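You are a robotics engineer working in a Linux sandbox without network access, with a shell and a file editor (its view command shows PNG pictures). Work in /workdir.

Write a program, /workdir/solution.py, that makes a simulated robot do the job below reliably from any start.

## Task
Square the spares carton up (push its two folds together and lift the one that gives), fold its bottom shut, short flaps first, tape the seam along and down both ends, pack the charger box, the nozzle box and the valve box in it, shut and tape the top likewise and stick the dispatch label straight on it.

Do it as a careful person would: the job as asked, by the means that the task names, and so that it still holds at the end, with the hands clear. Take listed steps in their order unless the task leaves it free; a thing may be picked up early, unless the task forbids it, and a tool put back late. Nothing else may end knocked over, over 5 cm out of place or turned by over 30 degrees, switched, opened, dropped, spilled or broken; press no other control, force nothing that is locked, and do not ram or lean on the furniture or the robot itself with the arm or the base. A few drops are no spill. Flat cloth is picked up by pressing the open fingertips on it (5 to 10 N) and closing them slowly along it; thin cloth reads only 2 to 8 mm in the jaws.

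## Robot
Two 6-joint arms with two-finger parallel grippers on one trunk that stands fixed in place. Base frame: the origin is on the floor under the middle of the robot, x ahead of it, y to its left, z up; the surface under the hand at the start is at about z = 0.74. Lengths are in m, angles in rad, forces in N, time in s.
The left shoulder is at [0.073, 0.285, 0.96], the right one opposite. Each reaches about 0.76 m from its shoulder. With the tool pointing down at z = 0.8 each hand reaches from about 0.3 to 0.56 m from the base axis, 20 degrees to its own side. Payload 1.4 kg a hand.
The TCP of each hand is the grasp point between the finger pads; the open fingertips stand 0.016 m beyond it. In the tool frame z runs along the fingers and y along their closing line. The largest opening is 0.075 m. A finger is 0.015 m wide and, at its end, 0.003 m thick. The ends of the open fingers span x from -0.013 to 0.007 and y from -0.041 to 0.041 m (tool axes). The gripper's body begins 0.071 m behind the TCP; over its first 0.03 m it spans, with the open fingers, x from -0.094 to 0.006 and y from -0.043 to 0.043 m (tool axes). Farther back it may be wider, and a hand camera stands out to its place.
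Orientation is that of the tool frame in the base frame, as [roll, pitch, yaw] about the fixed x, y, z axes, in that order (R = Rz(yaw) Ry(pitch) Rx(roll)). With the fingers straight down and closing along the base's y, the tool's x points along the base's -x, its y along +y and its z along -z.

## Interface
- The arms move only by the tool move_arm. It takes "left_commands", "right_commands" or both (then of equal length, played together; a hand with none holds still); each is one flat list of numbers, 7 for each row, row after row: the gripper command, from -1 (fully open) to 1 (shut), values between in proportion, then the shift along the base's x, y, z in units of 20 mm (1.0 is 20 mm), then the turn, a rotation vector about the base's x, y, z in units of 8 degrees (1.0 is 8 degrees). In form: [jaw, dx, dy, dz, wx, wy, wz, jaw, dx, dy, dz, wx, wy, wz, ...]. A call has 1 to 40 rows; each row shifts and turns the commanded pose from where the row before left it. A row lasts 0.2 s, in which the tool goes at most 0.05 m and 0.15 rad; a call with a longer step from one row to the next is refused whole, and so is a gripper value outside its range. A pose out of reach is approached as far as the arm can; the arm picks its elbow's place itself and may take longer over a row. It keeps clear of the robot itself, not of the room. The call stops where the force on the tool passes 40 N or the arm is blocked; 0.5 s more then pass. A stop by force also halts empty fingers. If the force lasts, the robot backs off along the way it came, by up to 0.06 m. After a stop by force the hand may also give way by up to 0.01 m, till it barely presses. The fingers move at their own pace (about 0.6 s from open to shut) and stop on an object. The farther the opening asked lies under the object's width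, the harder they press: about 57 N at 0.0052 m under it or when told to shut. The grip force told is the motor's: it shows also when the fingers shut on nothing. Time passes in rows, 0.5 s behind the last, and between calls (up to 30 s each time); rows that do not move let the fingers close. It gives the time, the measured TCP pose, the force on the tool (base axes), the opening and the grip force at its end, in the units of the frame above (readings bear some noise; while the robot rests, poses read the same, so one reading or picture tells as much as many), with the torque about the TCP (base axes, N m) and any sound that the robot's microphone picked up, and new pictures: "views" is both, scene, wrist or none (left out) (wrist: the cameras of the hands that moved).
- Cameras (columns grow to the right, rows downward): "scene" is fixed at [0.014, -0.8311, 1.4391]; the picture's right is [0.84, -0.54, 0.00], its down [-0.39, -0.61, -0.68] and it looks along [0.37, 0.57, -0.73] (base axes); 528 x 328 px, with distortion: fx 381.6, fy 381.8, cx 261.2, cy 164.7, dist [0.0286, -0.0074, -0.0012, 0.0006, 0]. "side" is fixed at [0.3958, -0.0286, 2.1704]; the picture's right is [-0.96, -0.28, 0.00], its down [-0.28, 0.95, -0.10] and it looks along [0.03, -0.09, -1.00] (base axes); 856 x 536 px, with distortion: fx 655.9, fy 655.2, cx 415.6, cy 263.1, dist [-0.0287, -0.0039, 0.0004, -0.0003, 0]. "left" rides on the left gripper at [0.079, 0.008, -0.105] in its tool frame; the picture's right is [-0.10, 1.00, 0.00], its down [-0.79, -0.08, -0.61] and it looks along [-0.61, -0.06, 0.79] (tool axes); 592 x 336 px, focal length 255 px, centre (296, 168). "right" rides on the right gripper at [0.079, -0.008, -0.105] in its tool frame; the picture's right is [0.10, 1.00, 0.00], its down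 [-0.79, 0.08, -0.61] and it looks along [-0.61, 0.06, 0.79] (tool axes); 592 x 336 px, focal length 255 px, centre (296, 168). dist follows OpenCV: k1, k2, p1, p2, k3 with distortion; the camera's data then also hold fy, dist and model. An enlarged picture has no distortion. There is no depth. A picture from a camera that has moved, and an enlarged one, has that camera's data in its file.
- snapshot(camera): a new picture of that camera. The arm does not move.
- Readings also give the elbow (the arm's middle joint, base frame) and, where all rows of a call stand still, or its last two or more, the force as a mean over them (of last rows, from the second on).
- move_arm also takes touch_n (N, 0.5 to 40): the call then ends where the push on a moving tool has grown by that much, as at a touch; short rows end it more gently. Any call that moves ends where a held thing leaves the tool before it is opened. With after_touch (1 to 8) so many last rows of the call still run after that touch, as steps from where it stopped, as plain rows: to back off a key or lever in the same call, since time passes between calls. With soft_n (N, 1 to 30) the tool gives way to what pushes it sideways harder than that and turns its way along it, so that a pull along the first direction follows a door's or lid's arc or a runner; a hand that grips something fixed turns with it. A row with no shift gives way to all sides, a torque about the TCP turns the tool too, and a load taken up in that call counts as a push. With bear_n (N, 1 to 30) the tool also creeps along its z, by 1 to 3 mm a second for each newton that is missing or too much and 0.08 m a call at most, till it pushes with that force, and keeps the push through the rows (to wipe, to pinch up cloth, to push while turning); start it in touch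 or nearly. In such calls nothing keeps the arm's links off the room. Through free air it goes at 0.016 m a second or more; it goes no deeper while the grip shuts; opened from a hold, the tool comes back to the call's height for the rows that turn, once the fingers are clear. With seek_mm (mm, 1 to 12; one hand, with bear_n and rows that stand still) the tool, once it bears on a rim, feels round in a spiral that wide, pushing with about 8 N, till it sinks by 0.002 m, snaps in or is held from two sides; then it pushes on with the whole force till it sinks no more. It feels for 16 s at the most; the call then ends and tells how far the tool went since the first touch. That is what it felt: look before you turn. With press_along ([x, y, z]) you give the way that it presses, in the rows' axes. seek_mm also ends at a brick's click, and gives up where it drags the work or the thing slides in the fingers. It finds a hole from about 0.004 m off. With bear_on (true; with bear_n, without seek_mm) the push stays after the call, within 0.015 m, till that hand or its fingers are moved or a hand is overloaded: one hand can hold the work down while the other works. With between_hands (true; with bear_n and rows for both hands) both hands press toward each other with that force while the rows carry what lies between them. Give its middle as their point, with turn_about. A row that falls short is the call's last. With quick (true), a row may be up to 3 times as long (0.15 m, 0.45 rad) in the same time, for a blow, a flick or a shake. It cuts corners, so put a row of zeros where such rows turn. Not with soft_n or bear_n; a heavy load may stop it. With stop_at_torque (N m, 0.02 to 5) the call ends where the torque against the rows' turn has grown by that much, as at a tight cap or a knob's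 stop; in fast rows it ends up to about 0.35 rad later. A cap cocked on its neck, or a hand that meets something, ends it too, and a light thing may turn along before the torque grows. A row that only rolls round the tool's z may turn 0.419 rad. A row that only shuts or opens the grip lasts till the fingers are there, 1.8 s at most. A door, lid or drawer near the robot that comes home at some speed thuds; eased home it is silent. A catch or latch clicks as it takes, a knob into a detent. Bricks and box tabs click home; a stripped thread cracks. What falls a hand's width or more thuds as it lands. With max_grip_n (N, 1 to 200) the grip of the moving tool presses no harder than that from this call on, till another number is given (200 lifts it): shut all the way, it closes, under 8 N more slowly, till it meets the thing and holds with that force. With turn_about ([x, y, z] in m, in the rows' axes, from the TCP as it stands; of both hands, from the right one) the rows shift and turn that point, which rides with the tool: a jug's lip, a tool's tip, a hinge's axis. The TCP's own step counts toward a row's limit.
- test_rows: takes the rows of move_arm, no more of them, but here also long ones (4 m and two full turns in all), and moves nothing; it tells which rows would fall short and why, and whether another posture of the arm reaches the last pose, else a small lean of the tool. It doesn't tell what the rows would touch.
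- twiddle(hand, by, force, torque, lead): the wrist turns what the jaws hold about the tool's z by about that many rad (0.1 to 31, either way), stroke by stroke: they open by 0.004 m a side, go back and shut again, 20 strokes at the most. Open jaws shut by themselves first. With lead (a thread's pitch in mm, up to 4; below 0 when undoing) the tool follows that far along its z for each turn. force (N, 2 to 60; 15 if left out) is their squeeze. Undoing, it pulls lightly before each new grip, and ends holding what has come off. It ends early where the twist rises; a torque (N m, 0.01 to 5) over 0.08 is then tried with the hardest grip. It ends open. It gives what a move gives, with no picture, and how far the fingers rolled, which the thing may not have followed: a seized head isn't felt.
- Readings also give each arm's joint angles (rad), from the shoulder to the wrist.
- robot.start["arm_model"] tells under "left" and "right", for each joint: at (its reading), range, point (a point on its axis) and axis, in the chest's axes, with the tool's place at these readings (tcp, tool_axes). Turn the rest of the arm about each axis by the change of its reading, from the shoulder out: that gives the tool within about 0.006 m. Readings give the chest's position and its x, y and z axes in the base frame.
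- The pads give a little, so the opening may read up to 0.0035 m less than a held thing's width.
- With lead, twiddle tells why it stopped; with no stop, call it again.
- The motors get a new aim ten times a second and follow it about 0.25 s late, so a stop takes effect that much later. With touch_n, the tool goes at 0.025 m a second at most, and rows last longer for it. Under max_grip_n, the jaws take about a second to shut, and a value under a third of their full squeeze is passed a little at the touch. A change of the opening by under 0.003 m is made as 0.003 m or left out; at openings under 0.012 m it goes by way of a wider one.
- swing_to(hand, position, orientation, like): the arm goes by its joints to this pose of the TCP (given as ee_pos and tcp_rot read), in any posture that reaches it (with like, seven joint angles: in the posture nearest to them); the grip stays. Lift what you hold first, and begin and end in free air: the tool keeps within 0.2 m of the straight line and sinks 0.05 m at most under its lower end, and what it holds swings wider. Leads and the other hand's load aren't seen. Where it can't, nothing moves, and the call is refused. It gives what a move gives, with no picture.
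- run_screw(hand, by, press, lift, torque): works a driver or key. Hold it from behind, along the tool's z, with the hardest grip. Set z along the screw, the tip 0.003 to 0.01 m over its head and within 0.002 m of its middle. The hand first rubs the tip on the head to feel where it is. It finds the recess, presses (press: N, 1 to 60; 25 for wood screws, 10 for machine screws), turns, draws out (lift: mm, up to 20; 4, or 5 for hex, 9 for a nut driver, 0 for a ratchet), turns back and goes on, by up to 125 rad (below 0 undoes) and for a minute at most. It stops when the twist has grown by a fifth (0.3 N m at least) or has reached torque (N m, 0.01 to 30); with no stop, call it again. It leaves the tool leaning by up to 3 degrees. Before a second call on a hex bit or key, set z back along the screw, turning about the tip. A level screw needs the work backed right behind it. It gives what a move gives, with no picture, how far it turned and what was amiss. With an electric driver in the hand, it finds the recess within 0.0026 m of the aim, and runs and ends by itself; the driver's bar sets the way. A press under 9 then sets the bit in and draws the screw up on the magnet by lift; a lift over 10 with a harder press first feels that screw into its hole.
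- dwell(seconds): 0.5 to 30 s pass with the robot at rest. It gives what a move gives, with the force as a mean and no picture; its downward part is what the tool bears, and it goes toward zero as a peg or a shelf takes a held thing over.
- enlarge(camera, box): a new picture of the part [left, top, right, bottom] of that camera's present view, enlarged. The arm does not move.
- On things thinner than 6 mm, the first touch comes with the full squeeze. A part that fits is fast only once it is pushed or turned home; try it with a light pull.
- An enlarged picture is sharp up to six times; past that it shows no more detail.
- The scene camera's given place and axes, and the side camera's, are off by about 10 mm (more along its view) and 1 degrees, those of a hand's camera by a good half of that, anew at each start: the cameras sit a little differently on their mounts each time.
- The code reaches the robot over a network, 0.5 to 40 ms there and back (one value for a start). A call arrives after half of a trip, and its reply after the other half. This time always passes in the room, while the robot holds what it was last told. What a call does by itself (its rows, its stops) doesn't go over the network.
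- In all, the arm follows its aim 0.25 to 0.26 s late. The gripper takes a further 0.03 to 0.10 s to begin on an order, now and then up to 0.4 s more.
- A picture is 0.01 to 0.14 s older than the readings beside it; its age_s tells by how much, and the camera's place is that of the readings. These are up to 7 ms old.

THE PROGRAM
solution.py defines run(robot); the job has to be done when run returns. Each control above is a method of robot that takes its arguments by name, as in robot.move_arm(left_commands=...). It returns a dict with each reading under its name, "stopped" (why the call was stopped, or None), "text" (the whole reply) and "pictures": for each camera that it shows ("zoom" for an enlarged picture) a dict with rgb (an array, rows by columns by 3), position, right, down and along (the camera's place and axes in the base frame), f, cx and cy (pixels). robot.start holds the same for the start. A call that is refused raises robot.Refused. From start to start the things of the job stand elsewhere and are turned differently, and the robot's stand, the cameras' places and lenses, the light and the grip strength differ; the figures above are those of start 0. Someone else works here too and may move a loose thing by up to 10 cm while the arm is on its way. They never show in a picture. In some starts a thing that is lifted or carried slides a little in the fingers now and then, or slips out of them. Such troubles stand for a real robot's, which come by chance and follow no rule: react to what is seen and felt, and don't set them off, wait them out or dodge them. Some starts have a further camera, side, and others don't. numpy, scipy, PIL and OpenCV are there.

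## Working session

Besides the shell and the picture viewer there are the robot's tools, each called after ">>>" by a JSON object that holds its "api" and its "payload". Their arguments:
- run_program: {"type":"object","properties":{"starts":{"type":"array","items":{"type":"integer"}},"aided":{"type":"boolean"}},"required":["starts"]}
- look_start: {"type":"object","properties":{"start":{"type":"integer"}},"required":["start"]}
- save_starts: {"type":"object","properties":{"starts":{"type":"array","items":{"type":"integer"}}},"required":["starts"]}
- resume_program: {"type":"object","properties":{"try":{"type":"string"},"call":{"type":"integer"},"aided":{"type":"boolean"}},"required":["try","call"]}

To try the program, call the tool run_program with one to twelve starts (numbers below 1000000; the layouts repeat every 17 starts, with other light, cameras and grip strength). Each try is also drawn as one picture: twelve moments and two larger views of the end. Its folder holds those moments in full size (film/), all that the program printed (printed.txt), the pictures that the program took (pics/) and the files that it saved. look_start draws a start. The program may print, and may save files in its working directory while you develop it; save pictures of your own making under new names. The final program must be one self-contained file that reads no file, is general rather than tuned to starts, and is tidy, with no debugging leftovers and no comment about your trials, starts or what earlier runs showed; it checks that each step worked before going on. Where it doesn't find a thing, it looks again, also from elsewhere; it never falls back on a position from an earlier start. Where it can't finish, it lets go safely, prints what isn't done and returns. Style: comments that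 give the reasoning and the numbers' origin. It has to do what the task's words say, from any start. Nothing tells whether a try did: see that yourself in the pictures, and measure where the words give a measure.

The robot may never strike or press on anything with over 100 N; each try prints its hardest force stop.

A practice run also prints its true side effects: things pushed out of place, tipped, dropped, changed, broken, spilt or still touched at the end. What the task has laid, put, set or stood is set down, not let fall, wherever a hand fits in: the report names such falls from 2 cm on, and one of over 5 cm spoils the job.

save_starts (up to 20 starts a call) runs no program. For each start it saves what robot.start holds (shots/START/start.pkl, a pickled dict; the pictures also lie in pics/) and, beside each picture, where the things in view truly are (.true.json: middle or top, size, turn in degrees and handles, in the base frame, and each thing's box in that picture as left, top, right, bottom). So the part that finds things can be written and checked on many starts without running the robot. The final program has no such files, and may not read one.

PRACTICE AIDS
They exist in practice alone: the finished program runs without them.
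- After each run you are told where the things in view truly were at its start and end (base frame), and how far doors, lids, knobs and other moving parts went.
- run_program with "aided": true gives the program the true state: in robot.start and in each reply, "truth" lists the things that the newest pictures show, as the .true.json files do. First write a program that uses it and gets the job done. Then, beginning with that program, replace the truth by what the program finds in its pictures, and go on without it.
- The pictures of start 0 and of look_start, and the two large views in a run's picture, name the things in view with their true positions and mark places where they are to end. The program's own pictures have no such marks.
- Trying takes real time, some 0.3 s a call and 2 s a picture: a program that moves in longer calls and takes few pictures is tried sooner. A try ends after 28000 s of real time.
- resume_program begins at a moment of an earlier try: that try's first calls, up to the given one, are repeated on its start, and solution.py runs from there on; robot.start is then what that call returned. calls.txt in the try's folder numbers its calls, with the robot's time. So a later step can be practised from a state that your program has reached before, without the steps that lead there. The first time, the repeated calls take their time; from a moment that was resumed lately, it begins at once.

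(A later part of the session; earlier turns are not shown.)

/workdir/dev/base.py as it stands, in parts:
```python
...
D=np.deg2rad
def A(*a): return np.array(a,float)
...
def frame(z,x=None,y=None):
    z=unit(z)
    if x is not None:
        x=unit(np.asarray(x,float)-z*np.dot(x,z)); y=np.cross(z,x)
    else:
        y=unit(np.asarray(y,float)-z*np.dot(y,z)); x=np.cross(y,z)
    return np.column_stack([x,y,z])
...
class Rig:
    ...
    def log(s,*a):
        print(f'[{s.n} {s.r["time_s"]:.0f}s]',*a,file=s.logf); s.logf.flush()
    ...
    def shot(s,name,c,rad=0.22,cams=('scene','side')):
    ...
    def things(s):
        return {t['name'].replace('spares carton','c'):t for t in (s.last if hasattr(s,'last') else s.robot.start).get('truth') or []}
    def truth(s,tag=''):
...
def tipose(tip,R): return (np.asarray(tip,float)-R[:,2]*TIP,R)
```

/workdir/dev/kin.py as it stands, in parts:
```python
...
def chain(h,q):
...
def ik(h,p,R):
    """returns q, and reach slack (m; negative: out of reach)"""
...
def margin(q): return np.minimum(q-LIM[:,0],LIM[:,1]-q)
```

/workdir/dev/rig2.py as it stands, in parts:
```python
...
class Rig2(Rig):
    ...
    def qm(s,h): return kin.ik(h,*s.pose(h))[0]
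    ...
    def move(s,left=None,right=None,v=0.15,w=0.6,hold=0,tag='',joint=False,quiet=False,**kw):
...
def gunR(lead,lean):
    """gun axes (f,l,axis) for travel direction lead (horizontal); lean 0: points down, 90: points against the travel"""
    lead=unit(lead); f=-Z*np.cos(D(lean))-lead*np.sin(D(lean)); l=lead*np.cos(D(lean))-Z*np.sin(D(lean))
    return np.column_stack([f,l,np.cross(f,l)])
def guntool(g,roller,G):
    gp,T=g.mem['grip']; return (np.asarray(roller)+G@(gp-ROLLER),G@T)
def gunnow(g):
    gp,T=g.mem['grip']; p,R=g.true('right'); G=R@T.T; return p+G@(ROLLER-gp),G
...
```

>>> {"api": "run_program", "payload": {"starts": [10], "aided": true}}

```text
start 10: the program ran to its end; ended at 26 s after 17 calls; force stops 0; side effects: spares gun is still touched; picture: runs/009_start10/film.png
truly, at the start (base frame, m): spares carton middle [0.445, -0.135, 0.742], turned -90.0 degrees; charger box middle [0.581, 0.213, 0.76], turned -68.0 degrees; spares carton inside top [0.4, -0.135, 0.828], turned -90.0 degrees; nozzle box middle [0.454, 0.089, 0.756], turned -167.0 degrees; valve box middle [0.403, 0.227, 0.758], turned -20.0 degrees; dispatch label middle [0.58, 0.07, 0.815], turned -90.0 degrees; spares carton front bottom flap middle [0.351, -0.135, 0.742], turned to 0.0 degrees (shut 90.0, open 0.0); spares carton left bottom flap middle [0.355, -0.1, 0.749], turned to 0.0 degrees (shut 90.0, open 0.0); spares carton back bottom flap middle [0.351, -0.305, 0.752], turned to 0.0 degrees (shut 90.0, open 0.0); spares carton left wall middle [0.445, -0.1, 0.749], turned to 2.0 degrees (shut 90.0, open 0.0); spares carton back wall middle [0.445, -0.305, 0.752], turned to 178.0 degrees (shut 90.0, open 0.0); spares carton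 front top flap middle [0.539, -0.135, 0.742], turned to 0.0 degrees (shut 90.0, open 0.0); spares carton left top flap middle [0.535, -0.1, 0.749], turned to 0.0 degrees (shut 90.0, open 0.0); spares carton back top flap middle [0.539, -0.305, 0.752], turned to 0.0 degrees (shut 90.0, open 0.0); label feeder middle [0.606, 0.07, 0.777], turned -90.0 degrees; red tape gun middle [0.479, -0.576, 0.769], turned 10.0 degrees
truly, at the end (base frame, m): spares carton middle [0.345, -0.115, 0.742], turned -111.0 degrees; charger box middle [0.581, 0.213, 0.76], turned -68.0 degrees; spares carton inside top [0.304, -0.098, 0.828], turned -111.0 degrees; nozzle box middle [0.454, 0.089, 0.756], turned -167.0 degrees; valve box middle [0.403, 0.227, 0.758], turned -20.0 degrees; dispatch label middle [0.58, 0.07, 0.815], turned -90.0 degrees; red tape gun middle [0.415, -0.279, 0.899], turned 3.0 degrees; spares carton back top flap middle [0.371, -0.307, 0.751], turned to 0.1 degrees (shut 90.0, open 0.0); spares carton back wall middle [0.283, -0.273, 0.752], turned to 178.0 degrees (shut 90.0, open 0.0); spares carton front top flap middle [0.433, -0.149, 0.742], turned to 0.0 degrees (shut 90.0, open 0.0); spares carton back bottom flap middle [0.196, -0.238, 0.752], turned to 0.0 degrees (shut 90.0, open 0.0); spares carton left top flap middle [0.442, -0.115, 0.749], turned to 0.0 degrees (shut 90.0, open 0.0); spares carton left wall middle [0.358, -0.082, 0.749], turned to 2.0 degrees (shut 90.0, open 0.0); spares carton front bottom flap middle [0.258, -0.08, 0.742], turned to 0.0 degrees (shut 90.0, open 0.0); spares carton left bottom flap middle [0.274, -0.049, 0.749], turned to 0.0 degrees (shut 90.0, open 0.0)
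truly, parts that move: spares carton front bottom flap turns from 90 (shut) to 0 (open) degrees: 0 at the start, 0 to 0 on the way, 0 at the end; spares carton left bottom flap turns from 90 (shut) to 0 (open) degrees: 0 at the start, 0 to 0 on the way, 0 at the end; spares carton back bottom flap turns from 90 (shut) to 0 (open) degrees: 0 at the start, 0 to 0 on the way, 0 at the end; spares carton left wall turns from 90 (shut) to 0 (open) degrees: 2 at the start, 2 to 2 on the way, 2 at the end; spares carton back wall turns from 90 (shut) to 0 (open) degrees: 178 at the start, 178 to 178 on the way, 178 at the end; spares carton front top flap turns from 90 (shut) to 0 (open) degrees: 0 at the start, 0 to 0 on the way, 0 at the end; spares carton left top flap turns from 90 (shut) to 0 (open) degrees: 0 at the start, 0 to 0 on the way, 0 at the end; spares carton back top flap turns from 90 (shut) to 0 (open) degrees: 0 at the start, 0 to 0.1 on the way, 0.1 at the end
```

```bash
cd /workdir; dev/l 1
```

```text
/workdir/runs/009_start10 2
[1 3s]  r [ 0.385 -0.616  0.865] err [ 2 -6  9] deg [-1.1 -1.1 -0.4] F [-1  0  2] w55.9 q [-0.84  0.59  1.53  0.72  1.22 -0.95]
[2 4s]  r [ 0.409 -0.602  0.792] err [-4  4  0] deg [ 0.3  0.4 -0.3] F [-3  2  1] w55.9 q [-0.78  0.74  1.58  0.54  1.24 -0.89]
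[3 5s]  r [ 0.427 -0.608  0.771] err [ 3 -5  6] deg [-0.9 -0.8 -0.5] F [-3  1  2] w55.9 q [-0.76  0.82  1.54  0.46  1.25 -0.87]
[4 8s]  r [ 0.427 -0.607  0.77 ] err [ 2 -4  5] deg [-0.9 -0.5 -0.3] F [-4  2  3] w22.0 q [-0.76  0.82  1.54  0.46  1.25 -0.87]
[5 10s]  r [ 0.428 -0.605  0.882] err [ 3 -2 -3] deg [-0.2 -0.3 -0.6] F [ 0  0 -7] w21.7 q [-0.75  0.66  1.34  0.82  1.24 -0.86]
[5 10s] [ 0.001  0.008  0.001 -0.019  0.001  0.012]
[5 10s] WARN {'right J4'}
[6 14s]  r [ 0.59  -0.287  1.023] err [ 39 -11 -40] deg [-10.4 -33.    0.6] F [ 0  0 -5] w21.7 q [-0.29  1.13  0.4   1.42  0.49  0.9 ]
[6 14s] [ 0.003 -0.068  0.153 -0.682  0.005 -0.008]
[6 14s] WARN {'right reach', 'right J4'}
[7 16s]  r [ 0.599 -0.289  0.973] err [ 47 -13 -10] deg [ -8.2 -27.5  -0.2] F [ 0  0 -4] w21.7 q [-0.29  1.25  0.38  1.4   0.48  0.93]
[7 16s] [ 0.003 -0.095  0.138 -0.559 -0.004  0.018] [ 0.688 -0.32   0.8  ]
[10 16s] T above c:[0.445, -0.135, 0.742] y-90 t0 red tape gun:[0.639, -0.297, 0.928] y-11 t83 btf:0 bw:178 ftf:0 ltf:0 lw:2 bbf:0 fbf:0 lbf:0
[10 16s] {'name': 'red tape gun', 'centre': [0.639, -0.297, 0.928], 'size': [0.307, 0.125, 0.058], 'yaw': -11.0, 'tilt': 83, 'foot_top_z': [0.766, 1.09], 'handles': [[0.569, -0.286, 0.992]]}
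[10 16s] WARN {'right reach', 'right J4'}
[11 18s]  r [ 0.584 -0.282  0.947] err [33 -6 -1] deg [ -2.5 -18.1  -0.9] F [ 2  1 -4] w21.7 q [-0.29  1.26  0.52  1.44  0.43  0.92]
[11 18s] [ 0.644 -0.295  0.76 ]
[11 18s] WARN {'right J4'}
[12 20s]  r [ 0.523 -0.277  0.958] err [12 -1 10] deg [ 1.8 -6.6 -1.1] F [ 7 -3 -2] w21.7 q [-0.32  1.02  0.99  1.5   0.43  0.84]
[12 20s] [ 0.545 -0.275  0.762]
[12 20s] T  c:[0.415, -0.132, 0.742] y-99 t0 red tape gun:[0.554, -0.277, 0.903] y9 t93 btf:0 bw:178 ftf:0 ltf:0 lw:2 bbf:0 fbf:0 lbf:0
[13 23s]  r [ 0.443 -0.276  0.952] err [6 0 7] deg [ 2.3 -2.7 -1. ] F [ 4 -3 -2] w21.7 q [-0.38  0.73  1.56  1.28  0.42  0.66]
[13 23s] [ 0.485 -0.272  0.76 ]
[13 23s] T  c:[0.372, -0.123, 0.742] y-106 t0 red tape gun:[0.481, -0.276, 0.903] y7 t93 btf:0 bw:178 ftf:0 ltf:0 lw:2 bbf:0 fbf:0 lbf:0
[14 26s]  r [ 0.369 -0.277  0.94 ] err [ 5 -1  3] deg [ 1.6 -2.  -1.2] F [ 3 -2 -6] w21.7 q [-0.48  0.55  1.94  1.16  0.42  0.41]
[14 26s] [ 0.442 -0.277  0.757]
[14 26s] T  c:[0.345, -0.115, 0.742] y-111 t0 red tape gun:[0.415, -0.279, 0.899] y3 t92 btf:0 bw:178 ftf:0 bbf:0 ltf:0 lw:2 fbf:0 lbf:0
[17 26s] T drag c:[0.345, -0.115, 0.742] y-111 t0 red tape gun:[0.415, -0.279, 0.899] y3 t92 btf:0 bw:178 ftf:0 bbf:0 ltf:0 lw:2 fbf:0 lbf:0
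[17 26s] dict_keys(['c', 'charger box', 'c inside', 'nozzle box', 'valve box', 'dispatch label', 'red tape gun', 'c back top flap', 'c back wall', 'c front top flap', 'c back bottom flap', 'c left top flap', 'c left wall', 'c front bottom flap', 'c left bottom
```

View /workdir/pics/sheet.png

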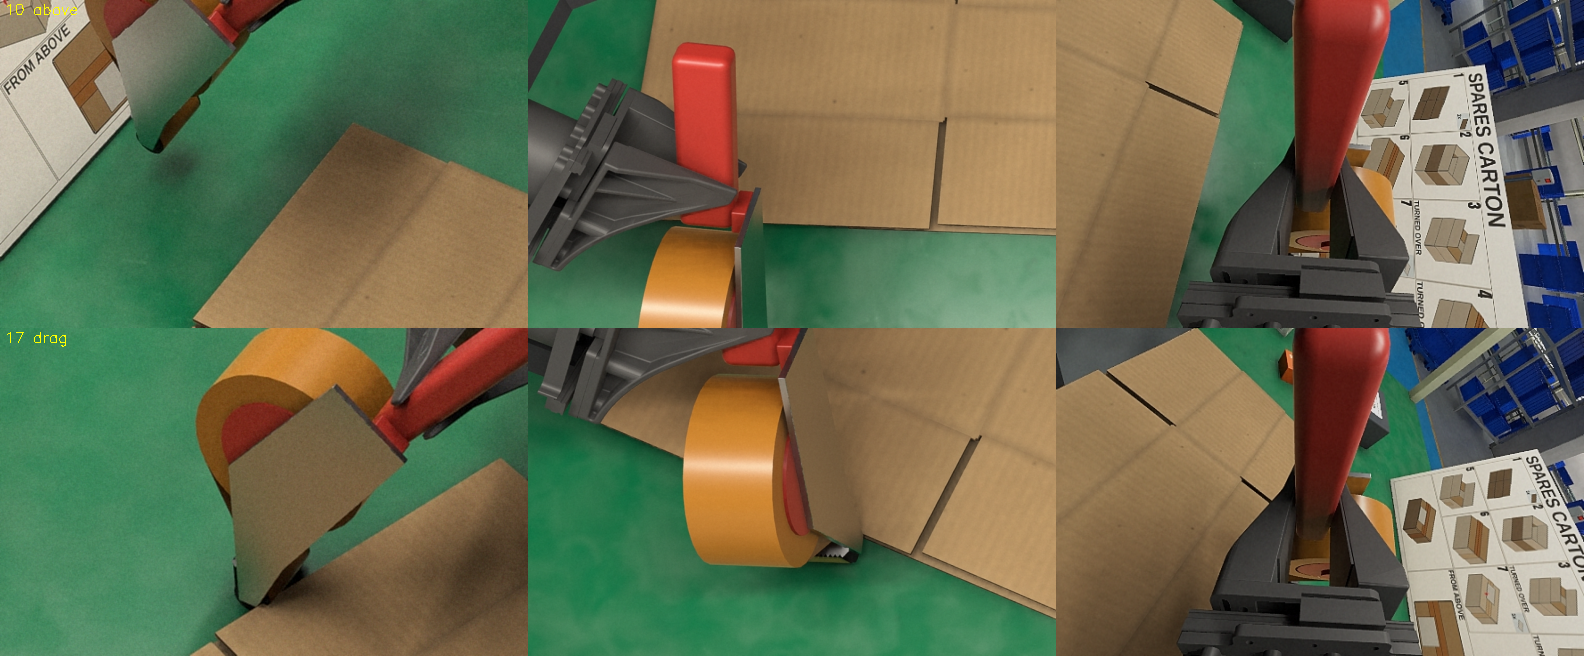

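```bash
cd /workdir && cat > solution.py <<'EOF'
import sys; sys.path.insert(0,'/workdir/dev')
from rig2 import *
def run(robot):
    g=Rig2(robot,10,'/workdir/runs/009_start10/state_5.pkl'); h='right'
    lead=A(-1,0,0); G=gunR(lead,45); r=A(0.53,-0.28,0.754+0.012)
    RL=frame(A(0.3,-0.6,-1),x=A(-1,1,0)); t=A(0.42,-0.13,0.752)
    g.move(right=guntool(g,r+Z*0.1,G),left=(*tipose(t+Z*0.1,RL),0),joint=True)
    g.move(right=guntool(g,r+Z*0.02,G),left=tipose(t-Z*0.03,RL),v=0.08); g.log(g.qm(h)-g.qd[h],gunnow(g)[0])
    g.move(right=guntool(g,r-Z*0.015,G),v=0.03); g.log(gunnow(g)[0])
    g.shot('on',r+Z*0.02,0.07,('scene','side','left'))
    for i in range(3):
        r=r+lead*0.04
        g.move(right=guntool(g,r-Z*0.015,G),v=0.03); g.log(gunnow(g)[0]); g.truth()
    g.shot('drag',r+Z*0.03,0.1,('scene','side','left'))
    g.move(right=guntool(g,r+Z*0.03+lead*0.01,G),v=0.03); g.log(gunnow(g)[0]); g.truth()
    g.shot('lift',r+Z*0.03,0.1,('scene','side','left'))
    g.log(list(g.things().keys()))
EOF
```

```text
(no output)
```

>>> {"api": "resume_program", "payload": {"try": "runs/009_start10", "call": 5, "aided": true}}

```text
start 10: the program ran to its end; ended at 27 s after 16 calls; force stops 0; side effects: spares carton left is still touched; spares gun is still touched; picture: runs/010_start10/film.png
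truly, at the start (base frame, m): spares carton middle [0.445, -0.135, 0.742], turned -90.0 degrees; charger box middle [0.581, 0.213, 0.76], turned -68.0 degrees; spares carton inside top [0.4, -0.135, 0.828], turned -90.0 degrees; nozzle box middle [0.454, 0.089, 0.756], turned -167.0 degrees; valve box middle [0.403, 0.227, 0.758], turned -20.0 degrees; dispatch label middle [0.58, 0.07, 0.815], turned -90.0 degrees; spares carton front bottom flap middle [0.351, -0.135, 0.742], turned to 0.0 degrees (shut 90.0, open 0.0); spares carton left bottom flap middle [0.355, -0.1, 0.749], turned to 0.0 degrees (shut 90.0, open 0.0); spares carton back bottom flap middle [0.351, -0.305, 0.752], turned to 0.0 degrees (shut 90.0, open 0.0); spares carton left wall middle [0.445, -0.1, 0.749], turned to 2.0 degrees (shut 90.0, open 0.0); spares carton back wall middle [0.445, -0.305, 0.752], turned to 178.0 degrees (shut 90.0, open 0.0); spares carton front top flap middle [0.539, -0.135, 0.742], turned to 0.0 degrees (shut 90.0, open 0.0); spares carton left top flap middle [0.535, -0.1, 0.749], turned to 0.0 degrees (shut 90.0, open 0.0); spares carton back top flap middle [0.539, -0.305, 0.752], turned to 0.0 degrees (shut 90.0, open 0.0); label feeder middle [0.606, 0.07, 0.777], turned -90.0 degrees; red tape gun middle [0.479, -0.576, 0.769], turned 10.0 degrees
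truly, at the end (base frame, m): spares carton middle [0.445, -0.135, 0.742], turned -90.0 degrees; charger box middle [0.581, 0.213, 0.76], turned -68.0 degrees; spares carton inside top [0.401, -0.135, 0.828], turned -90.0 degrees; nozzle box middle [0.454, 0.089, 0.756], turned -167.0 degrees; valve box middle [0.403, 0.227, 0.758], turned -20.0 degrees; dispatch label middle [0.58, 0.07, 0.815], turned -90.0 degrees; spares carton left wall middle [0.445, -0.1, 0.749], turned to 2.0 degrees (shut 90.0, open 0.0); spares carton left bottom flap middle [0.355, -0.1, 0.749], turned to 0.0 degrees (shut 90.0, open 0.0); spares carton front bottom flap middle [0.351, -0.135, 0.742], turned to 0.0 degrees (shut 90.0, open 0.0); red tape gun middle [0.344, -0.277, 0.933], turned 2.0 degrees; spares carton left top flap middle [0.535, -0.1, 0.749], turned to 0.0 degrees (shut 90.0, open 0.0); spares carton front top flap middle [0.539, -0.135, 0.742], turned to 0.0 degrees (shut 90.0, open 0.0); spares carton back wall middle [0.445, -0.305, 0.752], turned to 178.0 degrees (shut 90.0, open 0.0); spares carton back bottom flap middle [0.351, -0.305, 0.752], turned to 0.0 degrees (shut 90.0, open 0.0); spares carton back top flap middle [0.539, -0.305, 0.751], turned to 0.4 degrees (shut 90.0, open 0.0); label feeder middle [0.606, 0.07, 0.777], turned -90.0 degrees
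truly, parts that move: spares carton front bottom flap turns from 90 (shut) to 0 (open) degrees: 0 at the start, 0 to 0 on the way, 0 at the end; spares carton left bottom flap turns from 90 (shut) to 0 (open) degrees: 0 at the start, 0 to 0 on the way, 0 at the end; spares carton back bottom flap turns from 90 (shut) to 0 (open) degrees: 0 at the start, 0 to 0 on the way, 0 at the end; spares carton left wall turns from 90 (shut) to 0 (open) degrees: 2 at the start, 2 to 2 on the way, 2 at the end; spares carton back wall turns from 90 (shut) to 0 (open) degrees: 178 at the start, 178 to 178 on the way, 178 at the end; spares carton front top flap turns from 90 (shut) to 0 (open) degrees: 0 at the start, 0 to 0 on the way, 0 at the end; spares carton left top flap turns from 90 (shut) to 0 (open) degrees: 0 at the start, 0 to 0 on the way, 0 at the end; spares carton back top flap turns from 90 (shut) to 0 (open) degrees: 0 at the start, 0 to 0.4 on the way, 0.4 at the end
```

```bash
cd /workdir; dev/l 1 400
```

```text
/workdir/runs/010_start10 3
[6 15s]  l [ 0.409 -0.123  0.869] err [-7 -1  4] deg [-0.3  0.6 -0.5] F [-5  5  0] w38.0 q [0.83 0.77 1.24 0.52 1.38 0.1 ]
[6 15s]  r [ 0.419 -0.276  1.026] err [ 1  0 -2] deg [ 0.1  0.4 -0. ] F [ 4 -4 -4] w21.7 q [-0.41  0.47  1.65  1.29  0.33  0.44]
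[7 17s]  l [ 0.412 -0.128  0.765] err [-4 -6 30] deg [-1.   0.4  0.1] F [-2  4 13] w37.6 q [0.83 0.95 1.36 0.21 1.39 0.12]
[7 17s]  r [ 0.419 -0.276  0.954] err [1 0 5] deg [ 0.6  0.3 -0.4] F [ 0  0 -2] w21.7 q [-0.41  0.59  1.79  1.03  0.32  0.46]
[7 17s] [ 0.    -0.007 -0.006  0.009 -0.009  0.014] [ 0.531 -0.279  0.791]
[8 19s]  r [ 0.423 -0.277  0.926] err [ 5 -1 13] deg [ 1.3 -2.  -0.7] F [0 0 0] w21.7 q [-0.41  0.65  1.82  0.91  0.29  0.45]
[8 19s] [ 0.541 -0.279  0.768]
[11 19s] T on c:[0.445, -0.135, 0.742] y-90 t0 lw:2 lbf:0 fbf:0 red tape gun:[0.478, -0.281, 0.899] y1 t92 ltf:0 ftf:0 bw:178 bbf:0 btf:0
[12 21s]  r [ 0.384 -0.277  0.922] err [ 6 -1  8] deg [ 1.7 -3.9 -0.8] F [ 2 -3 -4] w21.7 q [-0.46  0.6   1.96  0.97  0.29  0.26]
[12 21s] [ 0.507 -0.278  0.767]
[12 21s] T  c:[0.445, -0.135, 0.742] y-90 t0 lw:2 lbf:0 fbf:0 red tape gun:[0.44, -0.278, 0.897] y2 t92 ltf:0 ftf:0 bbf:0 bw:178 btf:0
[13 23s]  r [ 0.345 -0.276  0.922] err [7 0 9] deg [ 2.2 -3.2 -1.4] F [ 3 -2 -4] w21.7 q [-0.52  0.55  2.09  1.06  0.32  0.11]
[13 23s] [ 0.466 -0.276  0.766]
[13 23s] T  c:[0.445, -0.135, 0.742] y-90 t0 lw:2 lbf:0 fbf:0 red tape gun:[0.4, -0.277, 0.897] y2 t93 ltf:0 ftf:0 bbf:0 bw:178 btf:0
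[14 24s]  r [ 0.304 -0.275  0.922] err [6 1 9] deg [ 2.  -2.6 -2.1] F [ 3 -1 -4] w21.7 q [-0.61  0.49  2.22  1.13  0.37 -0.05]
[14 24s] [ 0.423 -0.278  0.765]
[14 24s] T  c:[0.445, -0.135, 0.742] y-90 t0 lw:2 lbf:0 fbf:0 red tape gun:[0.359, -0.278, 0.898] y1 t93 ltf:0 ftf:0 bw:178 bbf:0 btf:0
[17 24s] T drag c:[0.445, -0.135, 0.742] y-90 t0 lw:2 lbf:0 fbf:0 red tape gun:[0.359, -0.278, 0.898] y1 t93 ltf:0 ftf:0 bw:178 bbf:0 btf:0
[18 27s]  r [ 0.29  -0.275  0.961] err [2 1 3] deg [ 1.  -0.  -0.6] F [ 0  1 -7] w21.7 q [-0.63  0.35  2.2   1.33  0.43 -0.06]
[18 27s] [ 0.402 -0.277  0.799]
[18 27s] T  c:[0.445, -0.135, 0.742] y-90 t0 lw:2 lbf:0 fbf:0 red tape gun:[0.344, -0.277, 0.933] y2 t92 ltf:0 ftf:0 bw:178 bbf:0 btf:0
[21 27s] T lift c:[0.445, -0.135, 0.742] y-90 t0 lw:2 lbf:0 fbf:0 red tape gun:[0.344, -0.277, 0.933] y2 t92 ltf:0 ftf:0 bw:178 bbf:0 btf:0
[21 27s] ['c', 'charger box', 'c inside', 'nozzle box', 'valve box', 'dispatch label', 'c left wall', 'c left bottom flap', 'c front bottom flap', 'red tape gun', 'c left top flap', 'c front top flap', 'c back wall', 'c back bottom flap', 'c back top flap', 'label feeder']
```

View /workdir/pics/sheet.png

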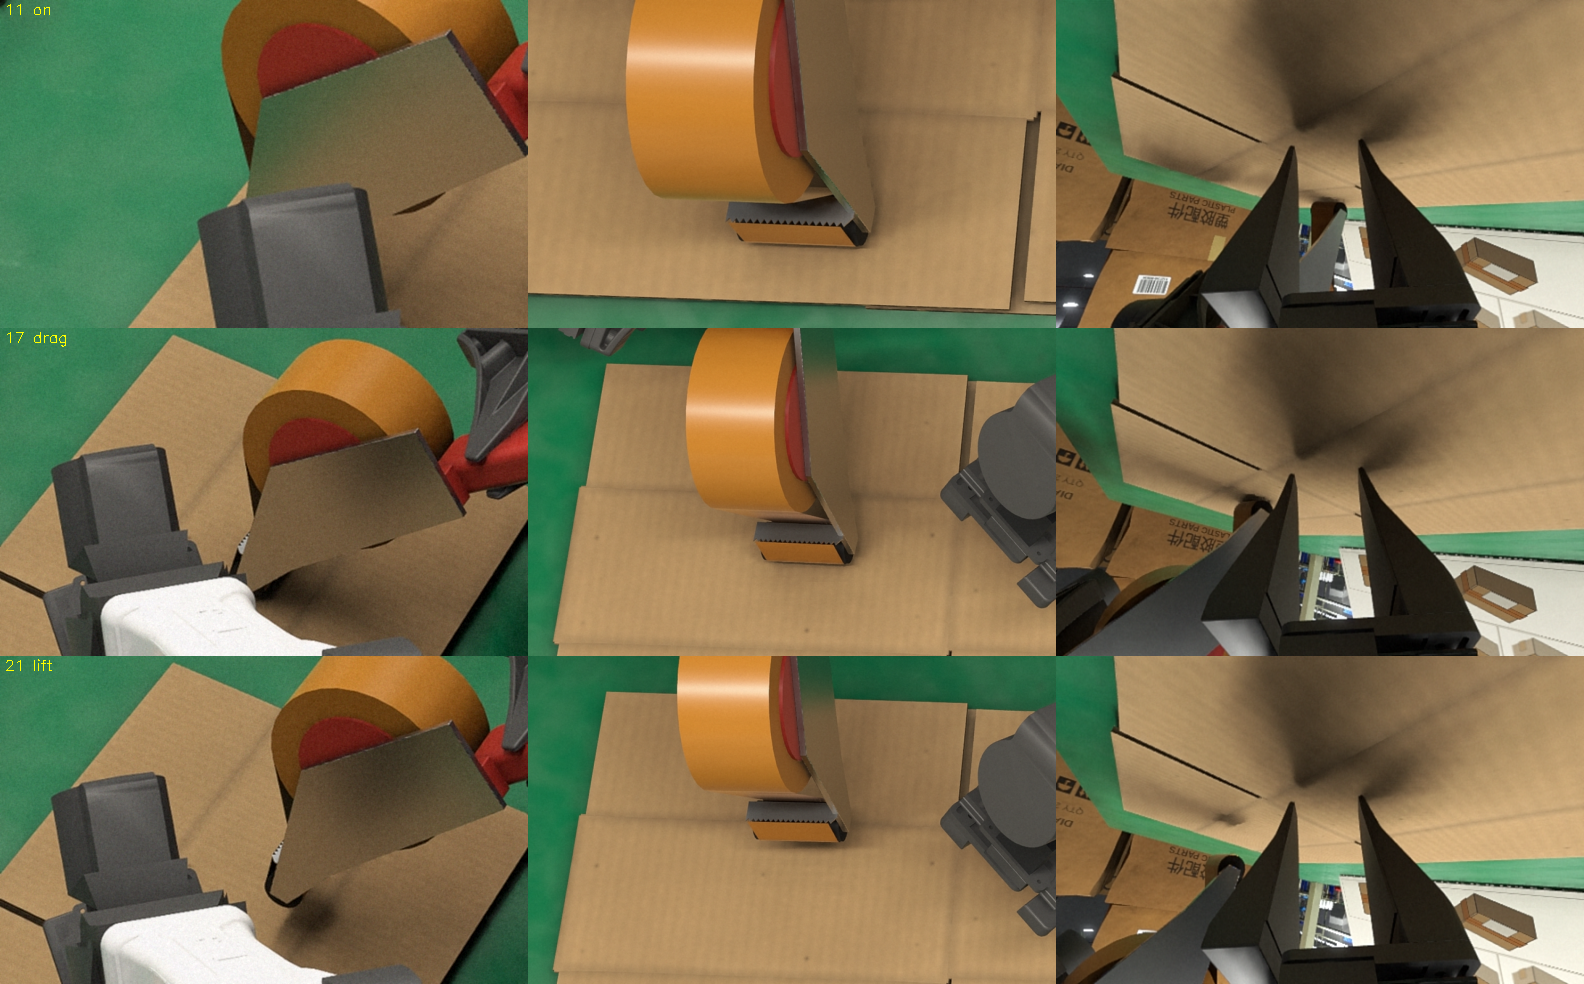

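```bash
cd /workdir && cat > dev/t1.py <<'EOF'
import sys; sys.path.insert(0,'/workdir/dev')
from rig2 import *
class G: pass
g=G()
b=D(25); g.mem={'grip':(A(-0.058,0.0175,0.004),frame(A(np.sin(b),0,np.cos(b)),x=-X))}
for lean in(20,0,-20,-35):
    best=[]
    for az in range(-180,180,15):
        for x in(.34,.38,.42,.46):
            for y in(-.38,-.3,-.22,-.14):
                p,R=guntool(g,A(x,y,.766),gunR(A(np.cos(D(az)),np.sin(D(az)),0),lean))
                q,sl=kin.ik('right',p,R); m=min(kin.margin(q).min(),sl*5)
                if kin.chain('right',q)[2][4][0]>0.2: best.append((round(m,2),az,x,y))
    print(lean,sorted(best)[::-1][:6])
EOF
python3 dev/t1.py
```

```text
20 [(np.float64(0.42), 150, 0.34, -0.38), (np.float64(0.41), 165, 0.42, -0.22), (np.float64(0.41), 165, 0.34, -0.3), (np.float64(0.41), 135, 0.38, -0.38), (np.float64(0.41), 30, 0.38, -0.3), (np.float64(0.41), -180, 0.34, -0.22)]
0 [(np.float64(0.43), 45, 0.38, -0.14), (np.float64(0.43), 30, 0.42, -0.22), (np.float64(0.42), 30, 0.34, -0.3), (np.float64(0.41), 150, 0.34, -0.3), (np.float64(0.41), 135, 0.34, -0.38), (np.float64(0.41), 45, 0.42, -0.14)]
-20 [(np.float64(0.47), 0, 0.34, -0.38), (np.float64(0.43), 15, 0.38, -0.3), (np.float64(0.43), 0, 0.38, -0.38), (np.float64(0.41), 45, 0.46, -0.14), (np.float64(0.41), 30, 0.38, -0.22), (np.float64(0.41), 0, 0.42, -0.38)]
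-35 [(np.float64(0.39), 15, 0.46, -0.22), (np.float64(0.38), 30, 0.42, -0.14), (np.float64(0.38), 15, 0.42, -0.22), (np.float64(0.38), 0, 0.38, -0.38), (np.float64(0.37), 45, 0.46, -0.14), (np.float64(0.34), 0, 0.42, -0.38)]
```

```bash
cd /workdir && cat > solution.py <<'EOF'
import sys; sys.path.insert(0,'/workdir/dev')
from rig2 import *
def run(robot):
    g=Rig2(robot,10,'/workdir/runs/009_start10/state_5.pkl'); h='right'
    lead=A(np.cos(D(15)),np.sin(D(15)),0); r=A(0.40,-0.30,0.754+0.012); G=gunR(lead,0)
    RL=frame(A(0.3,-0.4,-1),x=A(-1,1,0)); t=A(0.40,-0.04,0.752)
    g.move(right=guntool(g,r+Z*0.08,gunR(lead,-10)),left=(*tipose(t+Z*0.1,RL),0),joint=True)
    g.move(right=guntool(g,r+Z*0.02,G),left=tipose(t-Z*0.03,RL),v=0.08); g.log(g.qm(h)-g.qd[h],gunnow(g)[0])
    for lean in(0,-20,-35):
        G=gunR(lead,lean)
        g.move(right=guntool(g,r+Z*0.01,G),v=0.06)
        g.move(right=guntool(g,r-Z*0.035,G),v=0.04,hold=3); g.log(gunnow(g)[0])
        r=r+lead*0.035
        g.move(right=guntool(g,r-Z*0.035,G),v=0.03); g.log(gunnow(g)[0]); g.truth()
        g.shot('drag%d'%lean,r+Z*0.02,0.08,('scene','side','left'))
    g.move(right=guntool(g,r+Z*0.03+lead*0.01,gunR(lead,0)),v=0.03); g.log(gunnow(g)[0]); g.truth()
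    g.shot('lift',r+Z*0.03,0.1,('scene','side','left'))
EOF
```

```text
(no output)
```

>>> {"api": "resume_program", "payload": {"try": "runs/009_start10", "call": 5, "aided": true}}

```text
start 10: the program ran to its end; ended at 35 s after 24 calls; force stops 0; side effects: spares carton left is still touched; spares gun is still touched; picture: runs/011_start10/film.png
truly, at the start (base frame, m): spares carton middle [0.445, -0.135, 0.742], turned -90.0 degrees; charger box middle [0.581, 0.213, 0.76], turned -68.0 degrees; spares carton inside top [0.4, -0.135, 0.828], turned -90.0 degrees; nozzle box middle [0.454, 0.089, 0.756], turned -167.0 degrees; valve box middle [0.403, 0.227, 0.758], turned -20.0 degrees; dispatch label middle [0.58, 0.07, 0.815], turned -90.0 degrees; spares carton front bottom flap middle [0.351, -0.135, 0.742], turned to 0.0 degrees (shut 90.0, open 0.0); spares carton left bottom flap middle [0.355, -0.1, 0.749], turned to 0.0 degrees (shut 90.0, open 0.0); spares carton back bottom flap middle [0.351, -0.305, 0.752], turned to 0.0 degrees (shut 90.0, open 0.0); spares carton left wall middle [0.445, -0.1, 0.749], turned to 2.0 degrees (shut 90.0, open 0.0); spares carton back wall middle [0.445, -0.305, 0.752], turned to 178.0 degrees (shut 90.0, open 0.0); spares carton front top flap middle [0.539, -0.135, 0.742], turned to 0.0 degrees (shut 90.0, open 0.0); spares carton left top flap middle [0.535, -0.1, 0.749], turned to 0.0 degrees (shut 90.0, open 0.0); spares carton back top flap middle [0.539, -0.305, 0.752], turned to 0.0 degrees (shut 90.0, open 0.0); label feeder middle [0.606, 0.07, 0.777], turned -90.0 degrees; red tape gun middle [0.479, -0.576, 0.769], turned 10.0 degrees
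truly, at the end (base frame, m): spares carton middle [0.446, -0.136, 0.742], turned -90.0 degrees; charger box middle [0.581, 0.213, 0.76], turned -68.0 degrees; spares carton inside top [0.401, -0.136, 0.828], turned -90.0 degrees; nozzle box middle [0.454, 0.089, 0.756], turned -167.0 degrees; valve box middle [0.403, 0.227, 0.758], turned -20.0 degrees; dispatch label middle [0.58, 0.07, 0.815], turned -90.0 degrees; spares carton left bottom flap middle [0.356, -0.1, 0.748], turned to 0.0 degrees (shut 90.0, open 0.0); spares carton left wall middle [0.446, -0.101, 0.748], turned to 2.0 degrees (shut 90.0, open 0.0); red tape gun middle [0.406, -0.301, 0.871], turned 12.0 degrees; spares carton front bottom flap middle [0.352, -0.136, 0.742], turned to 0.0 degrees (shut 90.0, open 0.0); spares carton left top flap middle [0.536, -0.101, 0.748], turned to 0.0 degrees (shut 90.0, open 0.0); spares carton front top flap middle [0.54, -0.136, 0.742], turned to 0.0 degrees (shut 90.0, open 0.0); spares carton back bottom flap middle [0.351, -0.305, 0.751], turned to 0.4 degrees (shut 90.0, open 0.0); spares carton back wall middle [0.445, -0.306, 0.752], turned to 178.0 degrees (shut 90.0, open 0.0); spares carton back top flap middle [0.539, -0.306, 0.751], turned to 0.4 degrees (shut 90.0, open 0.0); label feeder middle [0.606, 0.07, 0.777], turned -90.0 degrees
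truly, parts that move: spares carton front bottom flap turns from 90 (shut) to 0 (open) degrees: 0 at the start, 0 to 0 on the way, 0 at the end; spares carton left bottom flap turns from 90 (shut) to 0 (open) degrees: 0 at the start, 0 to 0 on the way, 0 at the end; spares carton back bottom flap turns from 90 (shut) to 0 (open) degrees: 0 at the start, 0 to 0.4 on the way, 0.4 at the end; spares carton left wall turns from 90 (shut) to 0 (open) degrees: 2 at the start, 2 to 2 on the way, 2 at the end; spares carton back wall turns from 90 (shut) to 0 (open) degrees: 178 at the start, 178 to 178 on the way, 178 at the end; spares carton front top flap turns from 90 (shut) to 0 (open) degrees: 0 at the start, 0 to 0 on the way, 0 at the end; spares carton left top flap turns from 90 (shut) to 0 (open) degrees: 0 at the start, 0 to 0 on the way, 0 at the end; spares carton back top flap turns from 90 (shut) to 0 (open) degrees: 0 at the start, 0 to 0.4 on the way, 0.4 at the end
```

```bash
cd /workdir; dev/l 1 150
```

```text
/workdir/runs/011_start10 4
[6 14s]  l [ 0.392 -0.036  0.869] err [-4 -2  2] deg [-0.5  0.6 -0.2] F [-4  3  0] w38.0 q [ 0.77  0.56  1.55  0.53  1.47 -0.02]
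[6 14s]  r [ 0.334 -0.322  1.03 ] err [-1  0 -1] deg [0.1 0.9 0.1] F [ 2  3 -4] w21.7 q [ 0.57  0.12  2.05  1.36  2.65 -0.89]
[7 16s]  l [ 0.391 -0.037  0.76 ] err [-4 -3 24] deg [-0.5  0.7  0.2] F [-3  3 14] w37.6 q [ 0.78  0.76  1.7   0.19  1.48 -0.01]
[7 16s]  r [ 0.368 -0.313  0.984] err [2 0 4] deg [-0.8 -0.5  0.8] F [-3 -2 -3] w21.7 q [ 0.53  0.35  1.99  1.26  2.65 -1.01]
[7 16s] [ 0.    -0.01   0.004 -0.004  0.021 -0.01 ] [ 0.403 -0.302  0.79 ]
[8 17s]  r [ 0.368 -0.313  0.973] err [2 0 3] deg [-0.9  0.1  0.8] F [ 0  1 -2] w21.7 q [ 0.53  0.37  2.    1.22  2.65 -1.01]
[9 20s]  r [ 0.377 -0.312  0.96 ] err [10  1 35] deg [-5.6 -4.8  3.2] F [-1  1  9] w21.7 q [ 0.54  0.44  2.04  1.12  2.77 -0.96]
[9 20s] [ 0.426 -0.315  0.769]
[10 21s] TEXT ['right hand out of reach, approached as far as the arm can: row 3 (row 3: the arm would meet the other arm; short by 0.005 m and 0.0 ra
[10 21s]  r [ 0.391 -0.308  0.962] err [-9 -4 37] deg [-6.2 -4.4  3.6] F [-4 -3  6] w21.7 q [ 0.52  0.48  1.98  1.13  2.78 -1.  ]
[10 21s] [ 0.439 -0.314  0.771]
[10 21s] T  c:[0.445, -0.135, 0.742] y-90 t0 lbf:0 lw:2 red tape gun:[0.379, -0.318, 0.905] y-50 t97 fbf:0 ltf:0 ftf:-0 bbf:0 bw:178 btf:0
[13 21s] T drag0 c:[0.445, -0.135, 0.742] y-90 t0 lbf:0 lw:2 red tape gun:[0.379, -0.317, 0.905] y-50 t97 fbf:0 ltf:0 ftf:-0 bbf:0 bw:178 btf:0
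[14 22s]  r [ 0.32  -0.326  0.953] err [-19  -5   7] deg [-2.  -1.2  0.7] F [ 3  2 -5] w21.7 q [ 0.61  0.22  2.32  0.95  2.74 -0.74]
[15 25s]  r [ 0.327 -0.323  0.922] err [-12  -3  21] deg [-2.3 -9.2  1.5] F [-1 -1  4] w21.7 q [ 0.61  0.34  2.37  0.72  2.82 -0.69]
[15 25s] [ 0.447 -0.297  0.768]
[16 26s]  r [ 0.362 -0.315  0.926] err [-11  -3  24] deg [-2.7 -8.3  1.4] F [-3 -1  3] w21.7 q [ 0.56  0.4   2.25  0.68  2.83 -0.82]
[16 26s] [ 0.48 -0.29  0.77]
[16 26s] T  c:[0.446, -0.136, 0.742] y-90 t0 lbf:0 lw:2 red tape gun:[0.374, -0.313, 0.868] y7 t95 fbf:0 ltf:0 bbf:0 ftf:0 bw:178 btf:0
[19 26s] T drag-20 c:[0.446, -0.136, 0.742] y-90 t0 lbf:0 lw:2 red tape gun:[0.374, -0.313, 0.868] y7 t95 fbf:0 ltf:0 bbf:0 ftf:0 bw:178 btf:0
[20 28s]  r [ 0.313 -0.33   0.92 ] err [-20  -8   5] deg [-1.6 -1.9 -0.2] F [ 2  2 -6] w21.7 q [ 0.62  0.26  2.46  0.63  2.82 -0.61]
[21 30s]  r [ 0.318 -0.326  0.894] err [-15  -4  24] deg [-4.1 -7.5  1. ] F [ 0 -1  5] w21.7 q [ 0.63  0.42  2.48  0.44  2.91 -0.58]
[21 30s] [ 0.469 -0.293  0.771]
[22 32s]  r [ 0.353 -0.317  0.897] err [-14  -4  27] deg [-5.  -6.4  0.7] F [-3 -1  4] w21.7 q [ 0.58  0.47  2.37  0.36  2.92 -0.74]
[22 32s] [ 0.501 -0.286  0.771]
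[22 32s] T  c:[0.446, -0.136, 0.742] y-90 t0 lbf:0 lw:2 red tape gun:[0.378, -0.313, 0.843] y8 t96 fbf:0 bbf:0 ltf:0 bw:178 ftf:-0 btf:0
[25 32s] T drag-35 c:[0.446, -0.136, 0.742] y-90 t0 lbf:0 lw:2 red tape gun:[0.378, -0.313, 0.843] y8 t96 fbf:0 bbf:0 ltf:0 bw:178 ftf:-0 btf:0
[26 35s] TEXT ['right hand out of reach, approached as far as the arm can: row 12 (row 12: the arm would meet the other arm; short by 0.006 m and 0.01
[26 35s]  r [ 0.395 -0.306  0.931] err [-82 -22 -59] deg [  4.8 -25.3   0.7] F [-1 -3 -1] w21.7 q [ 0.52  0.44  2.1   0.7   2.78 -0.92]
[26 35s] [ 0.508 -0.277  0.771]
[26 35s] T  c:[0.446, -0.136, 0.742] y-90 t0 lbf:0 lw:2 red tape gun:[0.406, -0.301, 0.871] y12 t92 fbf:0 ltf:0 ftf:0 bbf:0 bw:178 btf:0
[29 35s] T lift c:[0.446, -0.136, 0.742] y-90 t0 lbf:0 lw:2 red tape gun:[0.406, -0.301, 0.871] y12 t92 fbf:0 ltf:0 ftf:0 bbf:0 bw:178 btf:0
```

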